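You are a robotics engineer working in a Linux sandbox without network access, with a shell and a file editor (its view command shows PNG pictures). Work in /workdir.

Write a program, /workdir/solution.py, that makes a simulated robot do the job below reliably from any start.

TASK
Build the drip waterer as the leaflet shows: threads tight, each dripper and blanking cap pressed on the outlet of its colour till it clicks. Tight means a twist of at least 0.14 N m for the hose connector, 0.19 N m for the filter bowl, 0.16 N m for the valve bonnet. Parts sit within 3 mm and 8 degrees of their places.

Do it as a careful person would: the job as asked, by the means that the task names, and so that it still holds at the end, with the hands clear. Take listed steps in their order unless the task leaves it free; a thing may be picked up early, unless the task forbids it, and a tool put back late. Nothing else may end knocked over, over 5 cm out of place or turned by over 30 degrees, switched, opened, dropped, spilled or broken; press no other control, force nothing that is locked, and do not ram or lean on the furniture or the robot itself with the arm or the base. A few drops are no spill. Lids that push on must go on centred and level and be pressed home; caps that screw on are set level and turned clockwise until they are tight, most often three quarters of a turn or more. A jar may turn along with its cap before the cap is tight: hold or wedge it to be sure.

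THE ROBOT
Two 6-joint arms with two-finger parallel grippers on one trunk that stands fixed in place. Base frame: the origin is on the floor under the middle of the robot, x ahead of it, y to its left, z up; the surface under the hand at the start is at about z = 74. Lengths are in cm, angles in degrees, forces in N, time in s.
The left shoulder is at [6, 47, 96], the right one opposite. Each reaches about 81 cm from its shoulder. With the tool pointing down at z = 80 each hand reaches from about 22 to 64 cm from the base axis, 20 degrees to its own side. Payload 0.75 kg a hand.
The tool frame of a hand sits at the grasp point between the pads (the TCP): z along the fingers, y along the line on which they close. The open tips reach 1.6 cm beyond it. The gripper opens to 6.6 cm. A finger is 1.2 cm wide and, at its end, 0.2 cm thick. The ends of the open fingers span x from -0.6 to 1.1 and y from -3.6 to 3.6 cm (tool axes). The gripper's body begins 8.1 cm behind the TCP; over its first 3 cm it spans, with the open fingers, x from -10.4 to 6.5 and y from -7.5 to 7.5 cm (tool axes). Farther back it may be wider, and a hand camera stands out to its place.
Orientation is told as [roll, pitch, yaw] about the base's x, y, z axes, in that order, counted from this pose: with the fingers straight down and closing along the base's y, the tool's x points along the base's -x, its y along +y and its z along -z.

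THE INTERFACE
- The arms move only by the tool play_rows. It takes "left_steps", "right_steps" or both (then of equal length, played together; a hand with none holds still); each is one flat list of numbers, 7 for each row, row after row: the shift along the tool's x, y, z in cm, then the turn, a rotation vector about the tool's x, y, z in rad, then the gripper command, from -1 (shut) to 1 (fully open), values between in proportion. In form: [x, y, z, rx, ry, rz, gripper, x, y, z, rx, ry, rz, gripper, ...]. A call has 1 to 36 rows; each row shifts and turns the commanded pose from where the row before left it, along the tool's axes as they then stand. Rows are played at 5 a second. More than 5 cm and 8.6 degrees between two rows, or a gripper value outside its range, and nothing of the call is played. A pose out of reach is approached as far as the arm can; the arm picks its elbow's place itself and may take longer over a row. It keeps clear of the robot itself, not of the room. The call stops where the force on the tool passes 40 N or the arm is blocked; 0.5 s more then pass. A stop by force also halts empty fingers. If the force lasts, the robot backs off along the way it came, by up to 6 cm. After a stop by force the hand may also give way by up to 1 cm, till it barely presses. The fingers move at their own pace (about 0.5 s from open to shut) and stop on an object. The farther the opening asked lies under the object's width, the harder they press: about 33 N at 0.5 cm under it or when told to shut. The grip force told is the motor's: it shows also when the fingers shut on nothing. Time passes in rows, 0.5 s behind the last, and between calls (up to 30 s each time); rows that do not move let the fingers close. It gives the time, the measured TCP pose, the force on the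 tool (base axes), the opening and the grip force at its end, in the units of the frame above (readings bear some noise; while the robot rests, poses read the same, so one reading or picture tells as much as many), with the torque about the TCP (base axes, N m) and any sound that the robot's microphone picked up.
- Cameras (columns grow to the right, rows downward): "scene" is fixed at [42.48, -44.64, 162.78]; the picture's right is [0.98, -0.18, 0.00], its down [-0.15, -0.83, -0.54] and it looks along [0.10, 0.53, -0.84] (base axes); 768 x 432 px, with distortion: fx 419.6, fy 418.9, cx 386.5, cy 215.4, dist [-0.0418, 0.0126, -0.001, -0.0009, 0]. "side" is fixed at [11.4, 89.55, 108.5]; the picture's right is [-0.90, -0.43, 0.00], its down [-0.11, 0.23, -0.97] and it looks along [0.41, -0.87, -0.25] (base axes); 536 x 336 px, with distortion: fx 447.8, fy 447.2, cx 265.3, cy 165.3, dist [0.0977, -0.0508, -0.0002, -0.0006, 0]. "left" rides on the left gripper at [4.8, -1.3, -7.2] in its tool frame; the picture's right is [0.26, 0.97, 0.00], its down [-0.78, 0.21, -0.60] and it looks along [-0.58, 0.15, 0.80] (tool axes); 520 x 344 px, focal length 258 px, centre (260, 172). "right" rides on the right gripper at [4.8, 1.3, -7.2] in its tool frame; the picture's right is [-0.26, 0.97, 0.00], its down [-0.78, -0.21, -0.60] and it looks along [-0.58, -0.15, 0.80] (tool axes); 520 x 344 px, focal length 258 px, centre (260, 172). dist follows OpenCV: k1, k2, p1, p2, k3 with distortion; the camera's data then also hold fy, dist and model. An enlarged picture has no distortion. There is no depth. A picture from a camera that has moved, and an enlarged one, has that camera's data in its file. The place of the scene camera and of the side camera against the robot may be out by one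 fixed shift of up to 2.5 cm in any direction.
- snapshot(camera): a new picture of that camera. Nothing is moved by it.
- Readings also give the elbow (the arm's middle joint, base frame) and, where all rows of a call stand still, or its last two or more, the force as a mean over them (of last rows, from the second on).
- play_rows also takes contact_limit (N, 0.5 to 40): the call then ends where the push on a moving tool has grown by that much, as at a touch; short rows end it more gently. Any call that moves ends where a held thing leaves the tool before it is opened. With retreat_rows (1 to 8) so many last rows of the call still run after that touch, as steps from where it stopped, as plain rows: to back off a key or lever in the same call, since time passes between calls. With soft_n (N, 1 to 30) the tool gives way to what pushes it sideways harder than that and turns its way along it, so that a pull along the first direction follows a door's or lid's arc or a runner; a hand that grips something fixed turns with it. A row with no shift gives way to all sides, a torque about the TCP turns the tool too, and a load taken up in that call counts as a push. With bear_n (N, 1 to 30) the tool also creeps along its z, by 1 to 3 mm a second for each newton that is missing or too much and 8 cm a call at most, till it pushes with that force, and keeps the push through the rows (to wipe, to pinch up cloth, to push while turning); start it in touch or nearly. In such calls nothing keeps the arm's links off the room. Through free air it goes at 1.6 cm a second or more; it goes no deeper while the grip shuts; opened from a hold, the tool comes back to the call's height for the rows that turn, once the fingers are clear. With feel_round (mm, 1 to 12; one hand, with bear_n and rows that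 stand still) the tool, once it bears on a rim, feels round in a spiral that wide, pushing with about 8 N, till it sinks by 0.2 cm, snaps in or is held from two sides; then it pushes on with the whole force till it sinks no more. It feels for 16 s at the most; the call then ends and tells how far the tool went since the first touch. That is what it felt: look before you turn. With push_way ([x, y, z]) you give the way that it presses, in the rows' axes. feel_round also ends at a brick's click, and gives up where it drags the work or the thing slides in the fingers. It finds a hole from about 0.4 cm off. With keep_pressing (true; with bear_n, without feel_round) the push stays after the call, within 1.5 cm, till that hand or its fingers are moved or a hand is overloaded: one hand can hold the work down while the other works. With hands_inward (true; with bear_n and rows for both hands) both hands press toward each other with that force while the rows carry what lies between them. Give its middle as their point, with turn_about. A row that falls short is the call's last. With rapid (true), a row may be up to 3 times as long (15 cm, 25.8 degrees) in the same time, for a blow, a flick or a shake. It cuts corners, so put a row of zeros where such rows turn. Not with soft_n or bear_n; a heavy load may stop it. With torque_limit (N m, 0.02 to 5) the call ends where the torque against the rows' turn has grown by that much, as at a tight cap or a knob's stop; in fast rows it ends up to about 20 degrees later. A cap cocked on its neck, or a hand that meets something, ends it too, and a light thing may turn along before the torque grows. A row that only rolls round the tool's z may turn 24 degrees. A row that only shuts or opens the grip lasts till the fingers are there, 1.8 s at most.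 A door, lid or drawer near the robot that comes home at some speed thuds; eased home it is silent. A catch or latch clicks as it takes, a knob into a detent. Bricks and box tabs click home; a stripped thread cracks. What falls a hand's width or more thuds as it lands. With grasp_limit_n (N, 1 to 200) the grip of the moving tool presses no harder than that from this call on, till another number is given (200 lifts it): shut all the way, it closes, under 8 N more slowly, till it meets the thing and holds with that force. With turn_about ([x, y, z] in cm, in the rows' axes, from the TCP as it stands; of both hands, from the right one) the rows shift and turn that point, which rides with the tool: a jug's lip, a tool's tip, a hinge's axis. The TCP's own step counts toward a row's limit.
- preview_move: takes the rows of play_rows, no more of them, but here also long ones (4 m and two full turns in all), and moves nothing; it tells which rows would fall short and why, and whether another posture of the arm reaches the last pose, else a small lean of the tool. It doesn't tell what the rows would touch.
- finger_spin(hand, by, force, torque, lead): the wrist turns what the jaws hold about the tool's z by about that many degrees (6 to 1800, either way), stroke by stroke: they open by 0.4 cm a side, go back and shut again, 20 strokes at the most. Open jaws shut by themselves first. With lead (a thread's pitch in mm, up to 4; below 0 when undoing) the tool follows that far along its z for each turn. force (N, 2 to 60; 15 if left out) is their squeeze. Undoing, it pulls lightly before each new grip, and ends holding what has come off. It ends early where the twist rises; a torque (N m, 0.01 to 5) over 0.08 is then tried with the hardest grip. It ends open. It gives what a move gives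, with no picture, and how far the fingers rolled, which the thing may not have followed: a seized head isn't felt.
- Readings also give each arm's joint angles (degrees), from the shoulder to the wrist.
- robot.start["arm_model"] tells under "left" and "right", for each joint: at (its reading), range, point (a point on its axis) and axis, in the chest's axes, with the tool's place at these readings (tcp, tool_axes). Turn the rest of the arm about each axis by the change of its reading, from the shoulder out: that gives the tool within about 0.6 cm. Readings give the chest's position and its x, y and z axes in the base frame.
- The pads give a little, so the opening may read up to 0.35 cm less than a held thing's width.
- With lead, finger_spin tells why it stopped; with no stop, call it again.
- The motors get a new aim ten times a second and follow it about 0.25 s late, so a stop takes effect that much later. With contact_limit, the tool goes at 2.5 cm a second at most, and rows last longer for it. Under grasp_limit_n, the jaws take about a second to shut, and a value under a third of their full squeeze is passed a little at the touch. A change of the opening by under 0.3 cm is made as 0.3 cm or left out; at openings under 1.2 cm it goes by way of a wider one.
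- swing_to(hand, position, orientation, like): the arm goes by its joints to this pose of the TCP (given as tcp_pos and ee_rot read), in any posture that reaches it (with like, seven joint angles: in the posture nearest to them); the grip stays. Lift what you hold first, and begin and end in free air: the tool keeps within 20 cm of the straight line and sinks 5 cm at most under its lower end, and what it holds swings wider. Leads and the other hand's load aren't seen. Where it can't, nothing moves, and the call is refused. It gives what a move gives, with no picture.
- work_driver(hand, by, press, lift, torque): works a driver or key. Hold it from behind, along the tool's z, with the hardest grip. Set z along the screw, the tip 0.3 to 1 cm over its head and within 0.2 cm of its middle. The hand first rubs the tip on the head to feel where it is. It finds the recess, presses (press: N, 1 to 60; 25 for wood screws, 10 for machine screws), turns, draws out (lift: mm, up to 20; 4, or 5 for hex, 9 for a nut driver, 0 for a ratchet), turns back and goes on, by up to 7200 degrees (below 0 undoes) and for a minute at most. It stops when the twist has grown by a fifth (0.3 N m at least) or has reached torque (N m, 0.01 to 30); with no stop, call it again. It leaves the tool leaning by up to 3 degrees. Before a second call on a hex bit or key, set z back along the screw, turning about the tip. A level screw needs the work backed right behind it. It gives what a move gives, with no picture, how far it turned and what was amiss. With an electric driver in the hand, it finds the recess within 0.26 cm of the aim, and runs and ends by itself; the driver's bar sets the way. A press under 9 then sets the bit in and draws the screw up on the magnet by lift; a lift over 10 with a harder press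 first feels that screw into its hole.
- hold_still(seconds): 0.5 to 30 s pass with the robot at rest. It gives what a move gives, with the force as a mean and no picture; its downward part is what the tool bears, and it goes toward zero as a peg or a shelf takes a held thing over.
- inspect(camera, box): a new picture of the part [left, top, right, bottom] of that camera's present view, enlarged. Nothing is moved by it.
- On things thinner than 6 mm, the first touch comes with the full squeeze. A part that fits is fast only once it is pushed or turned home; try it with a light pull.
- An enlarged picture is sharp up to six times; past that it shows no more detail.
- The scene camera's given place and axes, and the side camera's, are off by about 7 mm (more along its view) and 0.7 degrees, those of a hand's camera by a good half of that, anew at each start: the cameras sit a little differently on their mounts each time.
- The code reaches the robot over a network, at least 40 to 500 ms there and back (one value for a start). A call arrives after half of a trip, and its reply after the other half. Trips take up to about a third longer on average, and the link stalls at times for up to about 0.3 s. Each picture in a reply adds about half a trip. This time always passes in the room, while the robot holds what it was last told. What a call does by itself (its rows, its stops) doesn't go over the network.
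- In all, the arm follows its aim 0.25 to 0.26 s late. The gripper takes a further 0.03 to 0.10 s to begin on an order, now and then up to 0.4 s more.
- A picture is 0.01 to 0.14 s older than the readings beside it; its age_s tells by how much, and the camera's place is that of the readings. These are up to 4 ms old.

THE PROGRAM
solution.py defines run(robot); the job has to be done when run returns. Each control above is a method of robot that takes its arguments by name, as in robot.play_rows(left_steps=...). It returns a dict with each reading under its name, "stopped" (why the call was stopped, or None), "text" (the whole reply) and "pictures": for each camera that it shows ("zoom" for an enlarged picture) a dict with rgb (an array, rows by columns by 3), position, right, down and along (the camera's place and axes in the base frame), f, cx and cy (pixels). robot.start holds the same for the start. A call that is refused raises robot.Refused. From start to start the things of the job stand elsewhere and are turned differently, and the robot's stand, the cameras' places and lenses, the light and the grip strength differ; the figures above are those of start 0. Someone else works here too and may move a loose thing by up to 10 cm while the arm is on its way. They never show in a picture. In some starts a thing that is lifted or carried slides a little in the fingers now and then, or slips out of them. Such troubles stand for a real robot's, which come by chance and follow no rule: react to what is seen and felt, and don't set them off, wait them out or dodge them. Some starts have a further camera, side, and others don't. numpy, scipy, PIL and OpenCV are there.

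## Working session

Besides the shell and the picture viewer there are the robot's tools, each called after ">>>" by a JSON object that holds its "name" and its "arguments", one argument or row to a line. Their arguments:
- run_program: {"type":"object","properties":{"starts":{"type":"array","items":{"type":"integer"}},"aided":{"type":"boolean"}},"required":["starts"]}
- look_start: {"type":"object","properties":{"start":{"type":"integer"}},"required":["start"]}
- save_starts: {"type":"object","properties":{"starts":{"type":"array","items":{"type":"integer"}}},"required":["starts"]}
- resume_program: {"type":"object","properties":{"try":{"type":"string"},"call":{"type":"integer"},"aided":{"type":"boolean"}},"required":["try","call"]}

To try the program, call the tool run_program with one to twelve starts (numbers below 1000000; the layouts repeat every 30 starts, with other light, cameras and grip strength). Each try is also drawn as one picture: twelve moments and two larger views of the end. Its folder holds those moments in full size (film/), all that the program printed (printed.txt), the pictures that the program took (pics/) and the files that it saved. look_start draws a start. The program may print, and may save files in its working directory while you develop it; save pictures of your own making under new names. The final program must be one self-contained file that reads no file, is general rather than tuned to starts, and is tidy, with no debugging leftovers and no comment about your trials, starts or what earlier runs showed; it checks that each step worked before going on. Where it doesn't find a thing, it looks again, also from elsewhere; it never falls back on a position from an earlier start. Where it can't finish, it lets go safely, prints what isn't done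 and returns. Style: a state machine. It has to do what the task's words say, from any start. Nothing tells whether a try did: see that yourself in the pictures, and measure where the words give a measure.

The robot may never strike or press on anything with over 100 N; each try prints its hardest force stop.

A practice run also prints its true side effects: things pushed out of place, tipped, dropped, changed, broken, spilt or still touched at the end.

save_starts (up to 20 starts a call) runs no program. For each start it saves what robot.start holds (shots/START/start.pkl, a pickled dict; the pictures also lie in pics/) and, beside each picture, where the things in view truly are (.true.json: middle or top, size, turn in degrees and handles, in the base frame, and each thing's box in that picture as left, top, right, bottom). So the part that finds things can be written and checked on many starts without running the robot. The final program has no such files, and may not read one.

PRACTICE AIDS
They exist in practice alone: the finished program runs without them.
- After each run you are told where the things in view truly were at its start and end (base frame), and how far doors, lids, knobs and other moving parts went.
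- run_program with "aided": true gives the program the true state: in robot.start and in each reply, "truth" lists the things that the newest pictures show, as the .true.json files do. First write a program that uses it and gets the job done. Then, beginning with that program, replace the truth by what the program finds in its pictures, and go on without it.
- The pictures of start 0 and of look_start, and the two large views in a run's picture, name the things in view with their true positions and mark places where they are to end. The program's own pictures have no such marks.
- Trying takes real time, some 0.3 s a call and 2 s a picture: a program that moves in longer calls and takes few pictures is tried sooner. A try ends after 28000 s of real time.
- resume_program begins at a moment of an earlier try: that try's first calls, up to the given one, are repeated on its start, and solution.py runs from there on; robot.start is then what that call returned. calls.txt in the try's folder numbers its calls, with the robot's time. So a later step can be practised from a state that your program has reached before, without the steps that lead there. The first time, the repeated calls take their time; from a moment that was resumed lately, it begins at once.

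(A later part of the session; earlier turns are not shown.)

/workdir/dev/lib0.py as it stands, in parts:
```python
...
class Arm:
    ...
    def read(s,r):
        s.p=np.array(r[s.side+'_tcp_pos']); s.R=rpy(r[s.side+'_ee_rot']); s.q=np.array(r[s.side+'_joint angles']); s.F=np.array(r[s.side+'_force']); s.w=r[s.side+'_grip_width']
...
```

```bash
cd /workdir; cat src/g_planning.py src/g_search.py
```

```text
# ---------------------------------------------------------------- planning

TIP = 1.6
TILTS = np.array([0, 8, 14, 20, 26, 32, 38, 44, 50]) * DEG
# Grips on an upright part: by how much the tips are higher than usual, and the tool's tilt.
GRIPS, FAR_GRIPS = [(0.0, tilt) for tilt in TILTS], [(0.55, 50 * DEG), (0.6, 54 * DEG)]
SCREWING_REACH, OUTLET_REACH = 56.0, 66.5
USUAL_MARGIN, LONGEST_PULL = 0.3, 10
FRICTION_CENTRE, FRICTION_RADIUS = np.array([1.5, 0.0, 0.0]), 16.0
# Ways to turn a fallen part: its pitch when taken, the tool's tilt then, and its pitch when set down.
RAISING = np.array([(-90, 48, -6), (90, -36, 6)]) * DEG
SHIFTING = np.array([(pitch, tilt, pitch) for pitch in (-90, 90) for tilt in (0, 14, 26, 38)]) * DEG
LAYING = np.array([(-180, 48, -96), (180, -36, 96)]) * DEG
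ROLLS = np.array([0, 12, -12, 24, -24]) * DEG

# A part, the tool's pose in its frame, that frame, and where and at which pitches it may be set down.
Move = collections.namedtuple("Move", "part grip place spot pitches")


class Loose:
    """A part on the table; of an examined one it is known from close by how it rests."""

    def __init__(self, kind, pose, score):
        self.kind, self.pose, self.score = kind, pose, score
        self.moved = self.examined = False

    @property
    def middle(self):
        return apply(self.pose, self.kind.height / 2 * UP)

    @property
    def upright(self):
        return self.pose[2, 2] > 0.7

    @property
    def lying(self):
        return abs(self.pose[2, 2]) < 0.7


class Room:
    """What stands on the table: the manifold, the (kind, seat) pairs mounted on it and the loose parts.

    Parts of the upset kinds may have fallen over.  The margin is the least gap for the fingers."""

    def __init__(self, manifold=None, mounted=(), loose=(), margin=USUAL_MARGIN):
        self.manifold, self.mounted, self.loose = manifold, list(mounted), list(loose)
        self.doubts, self.upset, self.margin = [], set(), margin

    def only(self, *parts):
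        """The same room with no other loose parts than these."""
        return Room(self.manifold, self.mounted, parts, self.margin)

    def unmounted(self):
        mounted = [kind for kind, _ in self.mounted]
        return [kind for kind in LEFT_KINDS + RIGHT_KINDS if mounted.count(kind) < (2 if kind is CAP else 1)]

    def update(self, view):
        """Takes in what a view of the table shows; tells which parts have come, gone or moved."""
        gone, changed, met = [part for part in self.loose if view.in_plain_view(part)], [], []
        for seen in sorted(view.parts(), key=lambda part: -part.score):
            near = [part for part in self.loose
                    if norm((part.middle - seen.middle)[:2]) < 0.8 * (part.kind.radius + seen.kind.radius) + 0.3]
            same = next((part for part in near if part.kind is seen.kind), None)
            seen.score -= 0.12 * sum(kind is seen.kind and norm(place - seen.middle) < 2 for kind, place in self.doubts)
            if same is None:
                if seen.score > max([SURE_SCORE] + [part.score for part in near if part not in gone]):
                    self.loose.append(seen)
                    changed, gone, met = changed + [seen], gone + near, met + [seen]
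            elif same not in met:
                gone, met = [part for part in gone if part is not same], met + [same]
                if norm(same.middle - seen.middle) > 1.0:
                    same.examined, changed = False, changed + [same]
                if not same.examined:
                    same.pose, same.score = seen.pose, seen.score
        self.loose = [part for part in self.loose if part not in gone]
        return changed + gone

    def forget(self, parts):
        """Drops parts that have to be looked for anew."""
        self.loose = [part for part in self.loose if part not in parts]
        self.upset.update(part.kind for part in parts)

    def doubt(self, part):
        """Forgets a part that isn't where it seemed to be."""
        self.forget([part])
        self.doubts.append((part.kind, part.middle))

    def mounted_cylinders(self, added=()):
        return [(seat[:2], radius, seat[2] + top) for kind, seat in [*self.mounted, *added]
                for radius, _, top, _ in kind.layers()]

    def hulls_near(self, point):
        """Corners of the cylinders that stand on the manifold near the point."""
        local = apply(inverse(self.manifold), point)
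        return [apply(self.manifold, np.vstack([radius * circle(16) + (*centre, z) for z in (0, top)]))
                for centre, radius, top in BODY_CYLINDERS + self.mounted_cylinders() if norm(centre - local[:2]) < 8]

    def clearance(self, points, without=None):
        """The least distance of the points from everything; heights count threefold, as they are known best."""
        local = apply(inverse(self.manifold), points)
        gaps = [(np.linalg.norm(local[:, :2] - centre, axis=1) - radius, local[:, 2] - top)
                for centre, radius, top in BODY_CYLINDERS + self.mounted_cylinders()]
        gaps += [(np.maximum(low - local, local - high)[:, :2].max(1), local[:, 2] - high[2])
                 for low, high in (PLATE, BLOCK, PIPE)]
        for part in self.loose:
            if part is not without:
                for centre in apply(part.pose, np.outer((0.15, 0.5, 0.85), UP) * part.kind.height):
                    gaps.append((np.linalg.norm(points[:, :2] - centre[:2], axis=1) - part.kind.radius - 0.3,
                                 points[:, 2] - 2 * part.middle[2] + TABLE))
        return min(3 * local[:, 2].min() + 0.5, *(np.maximum(beside, 3 * above).min() for beside, above in gaps))


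@functools.lru_cache
def gripper_points(opening):
    """Points on the fingers, the camera and the body of the gripper."""
    points = [(x, y, -7.0) for x in (3, 5, 6.5) for y in np.linspace(-3, 3, 5)]
    points += [(x, y, -8.1) for x in np.linspace(-10.4, 6.5, 12) for y in np.linspace(-7.5, 7.5, 11)]
    for rise in (0, 0.3, 0.7, 1.2, 1.8, 2.4, 3, 3.7, 4.5, 5.3, 6.2, 7.2, 8.4):
        half, thickness = min(0.55 + 0.37 * rise, 2.7), min(0.2 + 0.42 * rise, 2.6)
        points += [(x, side * (opening / 2 + y), TIP - rise) for side in (-1, 1) for y in (0, thickness)
                   for x in np.linspace(-half, half, 3 + int(rise / 2))]
    return np.array(points)


def grip_on(tips, tilt):
    """The tool's pose in the frame of an upright cylinder, with the lowest corner of its tips at that height."""
    inset = 0.4 + 0.5 * np.sin(tilt)
    return tool_pose((0, 0, tips + inset * np.cos(tilt) + 0.5 * np.sin(tilt)), 0, tilt) @ frame(None, (inset - TIP) * UP)


def stance(arm, room, foot, grip, opening, lift=4.0, without=None, yaws=None):
    """The best way to have the tool at a part's foot with this grip: its cost and the part's frame."""
    bearing, best = arm.bearing(foot), (np.inf, None)
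    for yaw in bearing + np.arange(-150, 151, 10) * DEG if yaws is None else yaws:
        place = frame(rot_z(yaw), foot)
        pose = place @ grip
        joints = [arm.joints_for(shifted(pose, z * UP)) for z in (0, lift)]
        spare = min(np.min(joints - JOINT_LOW), np.min(JOINT_HIGH - joints))
        cost = abs(wrap(yaw - bearing)) + 3 * max(0.0, 1 - spare / (10 * DEG)) ** 2 + 0.5 * abs(joints[0][3])
        cost += max(0.0, joints[0][1] - JOINT_HIGH[1] + 1.8 * DEG) / DEG
        if spare < 0 or cost > best[0] or not arm.reaches(arm.raised(pose, TRAVEL_Z)):
            continue
        points = apply(pose, gripper_points(round(opening, 1)))
        gap = room.clearance(points, without)
        toward_leaflet = np.max(points[:, 0] - max(foot[0], 62) - 0.45 * (points[:, 2] - TABLE))
        cost += 6 * max(0.0, 1.3 - gap) ** 2 + max(0.0, toward_leaflet - 1)
        if gap > room.margin and cost < best[0]:
            best = cost, place
    return best


def plan_transfer(arm, room, part, target, lift, grips=GRIPS):
    """The cost, the grip and the frame for taking a part so that it can be set down at the target."""
    best, width = (np.inf, None, None), 2 * part.kind.radius
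    for higher, tilt in grips:
        grip, cost = grip_on(part.kind.tips + higher, tilt), 6 * tilt + 4 * higher
        if cost < best[0]:
            taking, place = stance(arm, room, part.pose[:3, 3], grip, width + 1.4, 5.0, part)
            if cost + taking < best[0]:
                cost += taking + stance(arm, room, target, grip, width + 0.7, lift, part)[0]
                best = min(best, (cost, grip, place), key=lambda plan: plan[0])
    return best


def turning_grip(kind, pitch, tilt):
    """The tool's pose in the frame of a part at this pitch, with tips that clear the table at any other pitch."""
    inset = min((min(kind.radius, kind.waist) - 0.52) / 0.75, 0.8)
    return frame(rot_y(-pitch), kind.waist * UP) @ tool_pose((0, 0, 0), 0, tilt) @ frame(None, (inset - TIP) * UP)


def landing(arm, room, part, spot, pitch, grip):
    """The part's frame for setting it down at this pitch, or None; a lying part gets its top toward the arm."""
    kind, opening, yaws = part.kind, 2 * part.kind.radius + 0.9, None
    if abs(pitch) > 45 * DEG:
        before, tilt, _ = RAISING[0]
        onward = kind.posture(before) @ turning_grip(kind, before, tilt)
        yaws = [yaw + (pitch > 0) * np.pi for yaw in arm.bearing(spot) + np.arange(-40, 41, 20) * DEG
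                if stance(arm, room, spot, onward, opening + 0.5, without=part, yaws=[yaw])[0] < 6]
    place = stance(arm, room, spot, kind.posture(pitch) @ grip, opening, without=part, yaws=yaws)[1]
    return None if place is None else place @ kind.posture(pitch)


def plan_turn(arm, room, part, spots):
    """Plans to stand a fallen part up, or else to lay it so that this can be done next."""
    kind, below = part.kind, np.append(apply(part.pose, part.kind.waist * UP)[:2], TABLE)
    for ways in (RAISING, SHIFTING) if part.lying else (LAYING,):
        options = []
        for (before, tilt, after), roll in itertools.product(ways, ROLLS if part.lying else (0,)):
            grip, rest = turning_grip(kind, before, tilt), kind.posture(before)
            yaws = [heading(part.pose[:, 2]) + (before < 0) * np.pi] if part.lying else None
            rolled = frame(rot_z(roll)) @ grip
            cost, place = stance(arm, room, below, rest @ rolled, 2 * kind.radius + 1.4, 5.0, part, yaws)
            if place is not None:
                options.append((cost + 8 * abs(roll), grip, rolled, place @ rest, [after, before]))
        for (_, grip, rolled, place, pitches), spot in itertools.product(sorted(options, key=lambda o: o[0])[:3], spots):
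            if landing(arm, room, part, spot, pitches[0], grip) is not None:
                return Move(part, rolled, place, spot, pitches)
    return None


def plan_move(arm, room, part, shunned):
    """Plans to take a part to a free spot; None where that can't be done."""
    spots = free_spots(arm, room, part, shunned)
    if not part.upright:
        return plan_turn(arm, room, part, spots)
    for spot in spots:
        _, grip, place = plan_transfer(arm, room, part, spot, 4.0, GRIPS + FAR_GRIPS)
        if grip is not None:
            return Move(part, grip, place, spot, [0.0])
    return None


def plate_distance(manifold, points):
    local = apply(inverse(manifold), points)
    return np.linalg.norm(np.maximum(np.abs(local[..., :2]) - PLATE[1, :2], 0), axis=-1)


def free_spots(arm, room, part, shunned=()):
    """Places on the table within easy reach where a part has room, away from the shunned points; the best first."""
    spots = np.array([(x, y, TABLE) for x in np.arange(35, 68, 2.0) for y in np.arange(-50, 63, 2.0)])
    reach = np.linalg.norm(spots[:, :2] - arm.shoulder[:2], axis=1)
    room_left = np.min([plate_distance(room.manifold, spots) - 1.5]
                       + [np.linalg.norm(spots[:, :2] - point[:2], axis=1) - 1.5 for point in shunned]
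                       + [np.linalg.norm(spots[:, :2] - other.middle[:2], axis=1) - other.kind.radius
                          for other in room.loose if other is not part], axis=0) - part.kind.radius
    handy = max(50.0, norm((part.middle - arm.shoulder)[:2]) - 9) if part.upright else 47.0
    costs = 0.1 * np.linalg.norm(spots - part.middle, axis=1) + np.maximum(6 - room_left, 0) + 0.3 * np.abs(reach - handy)
    usable = (reach > 36) & (reach < handy + 5) & (room_left > 2)
    return spots[usable][np.argsort(costs[usable])][:20]


def reach_lacking(manifold, arms, seats):
    """By how much the arms fall short of working on these seats with the manifold at this place."""
    lacks = [31 - apply(manifold, PLATE[1] * [(1, 1, 0), (1, -1, 0), (-1, 1, 0), (-1, -1, 0)])[:, 0].min()]
    for seat in seats:
        arm, reach = (arms[1], OUTLET_REACH) if seat[0] > 0 else (arms[0], SCREWING_REACH)
        lacks.append(norm((apply(manifold, seat) - arm.shoulder)[:2]) - reach)
    return max(lacks)


def dragged(manifold, handle, way, length):
    """The manifold's poses, cm by cm, as it is pulled by the handle."""
    poses = [manifold]
    for _ in range(length):
        lever = poses[-1][:3, :3] @ (handle - FRICTION_CENTRE)
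        swivel = rot_z(np.cross(lever, way)[2] / (FRICTION_RADIUS ** 2 + lever @ lever)) @ poses[-1][:3, :3]
        poses.append(frame(swivel, apply(poses[-1], handle) + way - swivel @ handle))
    return poses


def in_the_way(room, sweep):
    """The loose parts that the manifold would touch, or leave without room for the fingers."""
    return [part for part in room.loose if min(
        min(plate_distance(pose, part.middle) for pose in sweep) - 1.2 * min(1, norm(sweep[-1][:3, 3] - sweep[0][:3, 3]) / 4),
        plate_distance(sweep[-1], part.middle) - 1.5) < part.kind.radius
        and plate_distance(sweep[0], part.middle) > min(plate_distance(pose, part.middle) for pose in sweep) + 0.2]


def plan_pull(arms, room, seats):
    """How to pull the manifold into reach: arm, tool pose, opening, shift and the poses it goes through."""
    taken = [tuple(seat[:2]) for kind, seat in room.mounted if kind not in (SCREEN, PISTON, SPRING)]
    handles = [((x, 0), radius, (4.3, 5.25)) for x, radius, _ in PORTS.values()]
    handles += [(outlet, POST_RADIUS, (6.05,)) for outlet in OUTLETS]
    options = []
    for (centre, radius, levels), angle in itertools.product(handles, np.arange(0, 360, 10) * DEG):
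        if centre not in taken:
            handle, way = np.array([*centre, 0.0]), rot_z(angle)[:, 0]
            sweep = dragged(room.manifold, handle, way, 20)
            lacks = [max(reach_lacking(pose, arms, seats), 0) + 0.05 * k for k, pose in enumerate(sweep)]
            sweep = sweep[:max(int(np.argmin(lacks)), 1) + 1]
            cost = 4 * min(lacks) + 2 * len(in_the_way(room, sweep)) + (8 if radius < 1 else 0)
            options.append((cost, handle, radius, levels, angle, sweep))
    best = (np.inf, None)
    for cost, handle, radius, levels, angle, sweep in sorted(options, key=lambda option: option[0])[:40]:
        shift, opening = apply(sweep[-1], handle) - apply(sweep[0], handle), min(2 * radius + 1.6, FULL_OPENING)
        yaws = [angle + side * np.pi / 2 + slant * DEG for side in (-1, 1) for slant in (-20, -10, 0, 10, 20)]
        for arm, tips, tilt in itertools.product(arms, levels, TILTS):
            total = cost + 3 * tilt + (tips == 5.25)
            if total < best[0]:
                grip = grip_on(tips, tilt)
                taking, place = stance(arm, room, apply(room.manifold, handle), grip, opening, yaws=yaws)
                if total + 0.5 * taking < best[0] and arm.reaches(shifted(place @ grip, shift)):
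                    best = total + 0.5 * taking, (arm, place @ grip, opening, shift, sweep)
    return best[1]


def plan_strokes(arm, room, foot, kind):
    """The longest run of the last joint in which the upright fingers can turn a part on its neck."""
    grip, runs = grip_on(kind.tips, 0), [[]]
    upright = frame(rot_z(arm.bearing(foot)), foot) @ grip
    for roll in np.arange(-160, 161, 4) * DEG:
        pose = upright @ frame(rot_z(roll - arm.joints_for(upright)[5]))
        if room.clearance(apply(pose, gripper_points(round(2 * kind.radius + 0.6, 1)))) > 0.25:
            runs[-1].append((roll, pose))
        else:
            runs.append([])
    run = max(runs, key=len)
    return (run[0][1], run[0][0], run[-1][0]) if len(run) > 5 and arm.reaches(run[0][1]) else None


def viewpoint(arm, target, distance, tilt=0.0, yaw=0.0, spin=0.0):
    """A pose from which the hand's camera has the target in the free upper part of its picture.

    The tool leans more, or keeps farther off, where it has to; it stays short of the leaflet."""
    for distance, lean in itertools.product(np.arange(distance, max(distance + 1, 42), 6), np.arange(tilt, 45 * DEG, 4 * DEG)):
        axes = tool_pose((0, 0, 0), arm.bearing(target) + yaw * arm.sign, lean, spin * arm.sign)[:3, :3]
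        sight = axes @ unit((-0.3, 0.08 * arm.sign, 0.95))
        position = target - axes @ arm.camera[:3, 3] - distance * sight
        position = position - sight * max(0.0, (TABLE + 15 - position[2]) / max(-sight[2], 0.3))
        pose = frame(axes, position)
        if position[0] < 58 and arm.reaches(pose) and arm.reaches(arm.raised(pose, TRAVEL_Z)):
            return pose
    return None


# ---------------------------------------------------------------- finding parts on the table

TABLE_AREA = np.array([[27.0, -55.0], [84.0, 68.0]])
LYING_COLOURS = dict.fromkeys(("white", "ivory", "pale", "slate", "hollow"), "grey")
SIGHT_RANGE, FAIR_SCORE, SURE_SCORE = 48.0, 1.08, 1.27


class TableView:
    """What a picture shows on the table."""

    def __init__(self, picture, room):
        self.picture, self.room, self.eye = picture, room, picture.pose[:3, 3]
        picture.hidden = cv2.dilate(picture.hidden, np.ones((11, 11), np.uint8))
        self.scale = 0.8 * picture.f / (self.eye[2] - TABLE)
        self.maps = Shades(picture.colour, self.wood_colours()).on_wood(self.scale)

    def wood_colours(self):
        """The colour of the bare table about each pixel."""
        picture = self.picture
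        rays = picture.rays(np.stack(np.meshgrid(*map(np.arange, picture.size)), -1)[::4, ::4]) @ picture.pose[:3, :3].T
        floor = self.eye + rays * (TABLE - self.eye[2]) / np.minimum(rays[..., 2:], -0.05)
        colours = picture.colour[::4, ::4]
        bare = (np.all((floor[..., :2] > TABLE_AREA[0]) & (floor[..., :2] < TABLE_AREA[1] - (12, 0)), axis=-1)
                & (picture.hidden[::4, ::4] == 0) & (plate_distance(self.room.manifold, floor) > 1) & (colours.max(-1) > 70))
        typical = np.median(colours[bare], axis=0) if bare.sum() > 20 else WOOD
        shades = Shades(colours, typical)
        share = (bare & (shades.saturation < 0.07) & (shades.light > 0.45)).astype(np.float32)[..., None]
        sums = cv2.GaussianBlur(np.dstack([colours * share, share]), (0, 0), 0.6 * self.scale)
        return cv2.resize((sums[..., :3] + 0.003 * typical) / (sums[..., 3:] + 0.003), picture.size)

    def pixels(self, points):
        return self.picture.project(apply(inverse(self.picture.pose), points))

    def past_manifold(self, points):
        local, eye = (apply(inverse(self.room.manifold), a) for a in (points.reshape(-1, 3), self.eye))
        free = unblocked(local, eye, self.room.mounted_cylinders()) & ~hits_box(local, eye, *PLATE)
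        return free.reshape(points.shape[:-1])

    def match(self, kind, feet, axis):
        """For a part on each of these feet, along the axis: the share of it in view, and how well the colours fit."""
        sight = unit(self.eye - feet - kind.height / 2 * axis)
        slope, lying = sight @ axis, abs(axis[2]) < 0.7
        toward = unit(sight - np.outer(slope, axis))
        axes = np.stack([toward, np.cross(axis, toward), np.broadcast_to(axis, toward.shape)], 1)
        halo = kind.halo - lying * 0.35 * np.sign(kind.halo[:, :1]) * UP
        halos = halo * np.where(slope[:, None, None] < 0, (-1, 1, 1), 1)
        points = feet[:, None] + np.concatenate([kind.skin @ axes, halos @ axes], 1)
        pixels, count = self.pixels(points), len(kind.skin)
        seen = self.picture.shows(pixels) & (self.past_manifold(points) if len(feet) < 20 else True)
        facing = np.stack([np.sqrt(1 - slope ** 2), slope * (not lying), -slope * (not lying)], 1)
        areas = np.maximum(facing, 0) @ kind.skin_areas.T
        weights, likeness = areas * seen[:, :count], np.zeros(areas.shape)
        *colours, key = [LYING_COLOURS.get(colour, colour) if lying else colour for colour in (*kind.skin_colours, kind.key)]
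        colours = np.array(colours)
        for colour in set(colours):
            likeness[:, colours == colour] = sample(self.maps[colour], pixels[:, :count][:, colours == colour])

        def mean(values, by):
            return (values * by).sum(1) / np.maximum(by.sum(1), 1e-6)

        fill = (mean(likeness, weights) + mean(likeness, weights * (colours == key))) / 2
        spill, wood = (mean(sample(self.maps[colour], pixels[:, count:]), seen[:, count:]) for colour in (key, "wood"))
        return weights.sum(1) / areas.sum(1), fill - spill - 0.8 * np.maximum(0.8 - wood, 0)

    def candidates(self, kind, postures):
        """The places where the colours speak most for a part of this kind, each with the best of the postures."""
        spots = np.stack(np.meshgrid(*[np.arange(*span, 0.3) for span in TABLE_AREA.T], [TABLE]), -1).reshape(-1, 3)
        spots = spots[np.linalg.norm(spots - self.eye, axis=1) < SIGHT_RANGE + 5]
        key = LYING_COLOURS.get(kind.key, kind.key) if len(postures) > 1 else kind.key
        top = apply(postures[0], kind.hull())[:, 2].max() * UP
        soft = cv2.GaussianBlur(self.maps[key] * (self.picture.hidden == 0), (0, 0), 0.5 * kind.radius * self.scale)
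        middles = self.pixels(spots + 0.6 * top).clip(-9, 1000)
        spots = spots[np.all((middles > -9) & (middles < self.picture.size + 9), axis=1)
                      & (soft[tuple(np.clip(middles, 0, self.picture.size - 1).astype(int).T[::-1])] > 0.15)]
        spots = spots[(plate_distance(self.room.manifold, spots) > kind.radius - 0.5) & self.past_manifold(spots + 0.8 * top)]
        if not len(spots):
            return
        shares, scores = np.stack([np.hstack([self.match(kind, some + posture[:3, 3], posture[:3, 2])
                                              for some in np.array_split(spots, 1 + len(spots) // 3000)])
                                   for posture in postures], 1)
        scores = np.where(shares > 0.4, scores - 0.1 * (1 - shares), 0)
        for _ in range(5):
            posture, spot = np.unravel_index(scores.argmax(), scores.shape)
            if scores.max() < 0.4:
                return
            scores[:, np.linalg.norm(spots - spots[spot], axis=1) < 1.8 * kind.radius] = 0
            yield shifted(postures[posture], spots[spot])

    def share_and_fit(self, kind, pose):
        return np.ravel(self.match(kind, pose[None, :3, 3], pose[:3, 2]))

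    def in_plain_view(self, part):
        """Whether the picture is bound to show the part, if it is there."""
        outline = self.outline(part)
        return (norm(part.middle - self.eye) < 0.8 * SIGHT_RANGE and self.share_and_fit(part.kind, part.pose)[0] > 0.97
                and not any(cv2.intersectConvexConvex(outline, self.outline(other))[0] > 0.1 * cv2.contourArea(outline)
                            for other in self.room.loose if norm(other.middle - part.middle) > 1.5))

    def outline(self, part):
        return cv2.convexHull(self.pixels(apply(part.pose, part.kind.hull())).astype(np.float32))

    def parts(self):
        """The parts whose colours and edges the picture bears out; of two that explain the same, the better."""
        picture, found = self.picture, []
        for kind in self.room.unmounted():
            for postures in kind.postures if kind in self.room.upset else kind.postures[:1]:
                for guess in self.candidates(kind, postures):
                    pose, support = fit_resting(picture, kind, guess, 0.2)
                    share, fit = self.share_and_fit(kind, pose)
                    part = Loose(kind, kind.resting(pose), fit + support + kind.allowance * (pose[2, 2] > 0.7))
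                    clear = share > (0.7 if kind.key in HUES else 0.85) and norm(pose[:3, 3] - self.eye) < SIGHT_RANGE
                    if part.score > FAIR_SCORE:
                        found.append((part, self.outline(part), clear))

        def outdone(part, outline):
            for other, shape, _ in found:
                common = cv2.intersectConvexConvex(outline, shape)[0]
                lead = other.score - part.score + 0.25 * (common < 0.4 * cv2.contourArea(shape))
                if common > 0.55 * cv2.contourArea(outline) and lead > 0:
                    return True
            return False

        return [part for part, outline, clear in found if clear and not outdone(part, outline)]


def outlet_kinds(rings):
    """The kind of part for each outlet, by the colours seen on the rings."""
    kinds = {**DRIPPERS, "white": CAP}
    likeness = [{colour: Shades(np.reshape(ring, (-1, 3))).roughly(colour).sum() / max(len(ring), 1) for colour in kinds}
                for ring in rings]
    best = max(itertools.permutations([*kinds, "white"]),
               key=lambda colours: sum(ring[colour] for ring, colour in zip(likeness, colours)))
    return [kinds[colour] for colour in best]
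```

```bash
cd /workdir/runs; grep -h "screw >" 041_start24[013]/trace.txt | cut -c1-230; cat > ../tmp/tw.py <<'E'
import sys,glob,re,numpy as np
out={0:[],1:[],2:[]}
for r in sys.argv[1:]:
  for d in sorted(glob.glob(f'/workdir/runs/{r}_start*')):
    L=[l for l in open(d+'/trace.txt') if 'screw >' in l]
    if len(L)!=3: print(d,len(L)); continue
    for k,l in enumerate(L):
        t=[x for x in l.split()[5:] if not x.startswith('set')]
        free=[float(x[1:]) for x in t if x.startswith('|') and not x.endswith('!')]
        v=[float(x.strip('|!')) for x in t]
        out[k].append((np.median(free) if free else np.nan, min(v[-2:]), max(v), len(free)))
np.set_printoptions(precision=2,suppress=True,linewidth=200)
for k,n in enumerate(('bowl .19','bonnet .16','connector .14')):
    a=np.array(out[k]); print(n,len(a),'free',np.nanmin(a[:,0]),np.nanmax(a[:,0]),'peak',a[:,2].min(),a[:,2].max(),'peak-free min',np.nanmin(a[:,2]-a[:,0]).round(2), 'strokes',a[:,3].min(),a[:,3].max())
E
python3 ../tmp/tw.py 037 041
```

```text
 588 352 screw > check  set3:0.06 |0.03 |0.02 |0.06 |-0.26! 0.23 0.28 0.30 0.38 0.40
 938 574 screw > check  set2:0.06 |0.07 |0.04 |0.04 |-0.24! 0.30 0.26 0.07 0.26 0.35 0.38
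1168 723 screw > check  set4:0.03 |0.06 |0.06 |0.06 |-0.01 |0.09 |0.10 |0.13 |0.13 |0.10 |0.07 |-0.01 |0.02 |0.08 |0.07 |-0.33! 0.26 0.26 0.56 0.60
 364 233 screw > check  set2:0.05 |0.09 |0.08 |0.03 |-0.32! 0.26 0.38 0.34 0.39
 673 440 screw > check  set3:0.08 |0.11 |0.07 |0.09 |-0.29! 0.27 0.33 0.37
 908 594 screw > check  set5:0.09 |0.08 |0.05 |0.06 |-0.01 |0.08 |0.04 |0.09 |-0.02 |0.07 |0.07 |0.09 |0.09 |0.04 |0.10 |-0.25! 0.31 0.31
 450 286 screw > check  set2:0.01 |0.09 |0.06 |0.12 |-0.24! 0.22 0.35 0.39 0.33 0.43
 775 495 screw > check  set5:0.06 |0.09 |0.04 |0.08 |-0.31! 0.30 0.36 0.39
 971 623 screw > check  set2:0.03 |0.00 |0.04 |0.08 |0.07 |-0.01 |0.06 |0.13 |0.15 |0.12 |0.04 |0.04 |0.14 |0.08 |-0.29! 0.31 0.46
/workdir/runs/037_start175 4
bowl .19 23 free 0.02 0.12 peak 0.37 0.51 peak-free min 0.3 strokes 3.0 3.0
bonnet .16 23 free 0.03 0.09 peak 0.33 0.62 peak-free min 0.25 strokes 3.0 3.0
connector .14 23 free 0.04 0.095 peak 0.31 0.76 peak-free min 0.22 strokes 13.0 15.0
```

```bash
cd /workdir; awk 'length>120 {printf "%s:%d:%d\n", FILENAME, FNR, length}' src/*.py | tr '\n' ' '; python3 -m pyflakes --version 2>&1 | head -1; python3 -m pycodestyle --version 2>&1 | head -1; cat dev/sub.py; cat src/*.py > tmp/plain.py; python3 - <<'E'
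import ast,re,collections
s=open('/workdir/tmp/plain.py').read(); t=ast.parse(s)
names=[n.name for n in ast.walk(t) if isinstance(n,(ast.FunctionDef,ast.ClassDef))]
for n in t.body:
    if isinstance(n,ast.Assign):
        names+=[x.id for tt in n.targets for x in ast.walk(tt) if isinstance(x,ast.Name)]
names+=[n.attr for n in ast.walk(t) if isinstance(n,ast.Attribute) and isinstance(n.ctx,ast.Store)]
print([n for n in set(names) if len(re.findall(r'\b'+n+r'\b',s))<2])
for f in ast.walk(t):
    if isinstance(f,ast.FunctionDef):
        st={x.id for x in ast.walk(f) if isinstance(x,ast.Name) and isinstance(x.ctx,ast.Store)}|{a.arg for a in f.args.args}
        ld={x.id for x in ast.walk(f) if isinstance(x,ast.Name) and isinstance(x.ctx,ast.Load)}
        u=st-ld-{'_','self'}
        if u: print(f.name,u)
E
```

```text
src/d_parts.py:8:123 src/d_parts.py:22:128 src/d_parts.py:38:134 src/d_parts.py:124:122 src/d_parts.py:224:122 src/d_parts.py:296:123 src/e_arm.py:192:121 src/e_arm.py:236:122 src/e_arm.py:303:121 src/e_arm.py:321:121 src/g_planning.py:130:121 src/g_planning.py:197:121 src/g_planning.py:229:122 src/g_planning.py:256:126 src/g_planning.py:307:127 src/g_search.py:26:125 src/g_search.py:55:125 src/g_search.py:77:126 src/g_search.py:131:121 src/h_job.py:250:122 src/h_job.py:348:127 
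python3.13: No module named pyflakes
python3.13: No module named pycodestyle
def sub(f,a,b,n=1):
    s=open(f).read(); assert s.count(a)>=1,(f,a); open(f,'w').write(s.replace(a,b) if n==0 else s.replace(a,b,n))
def between(f,a,b,new):
    s=open(f).read(); i=s.index(a); j=s.index(b,i+1) if b else len(s); open(f,'w').write(s[:i]+new+s[j:])
['rot_x', 'turn_onto']
search_manifold {'stage'}
see_manifold {'ring'}
```

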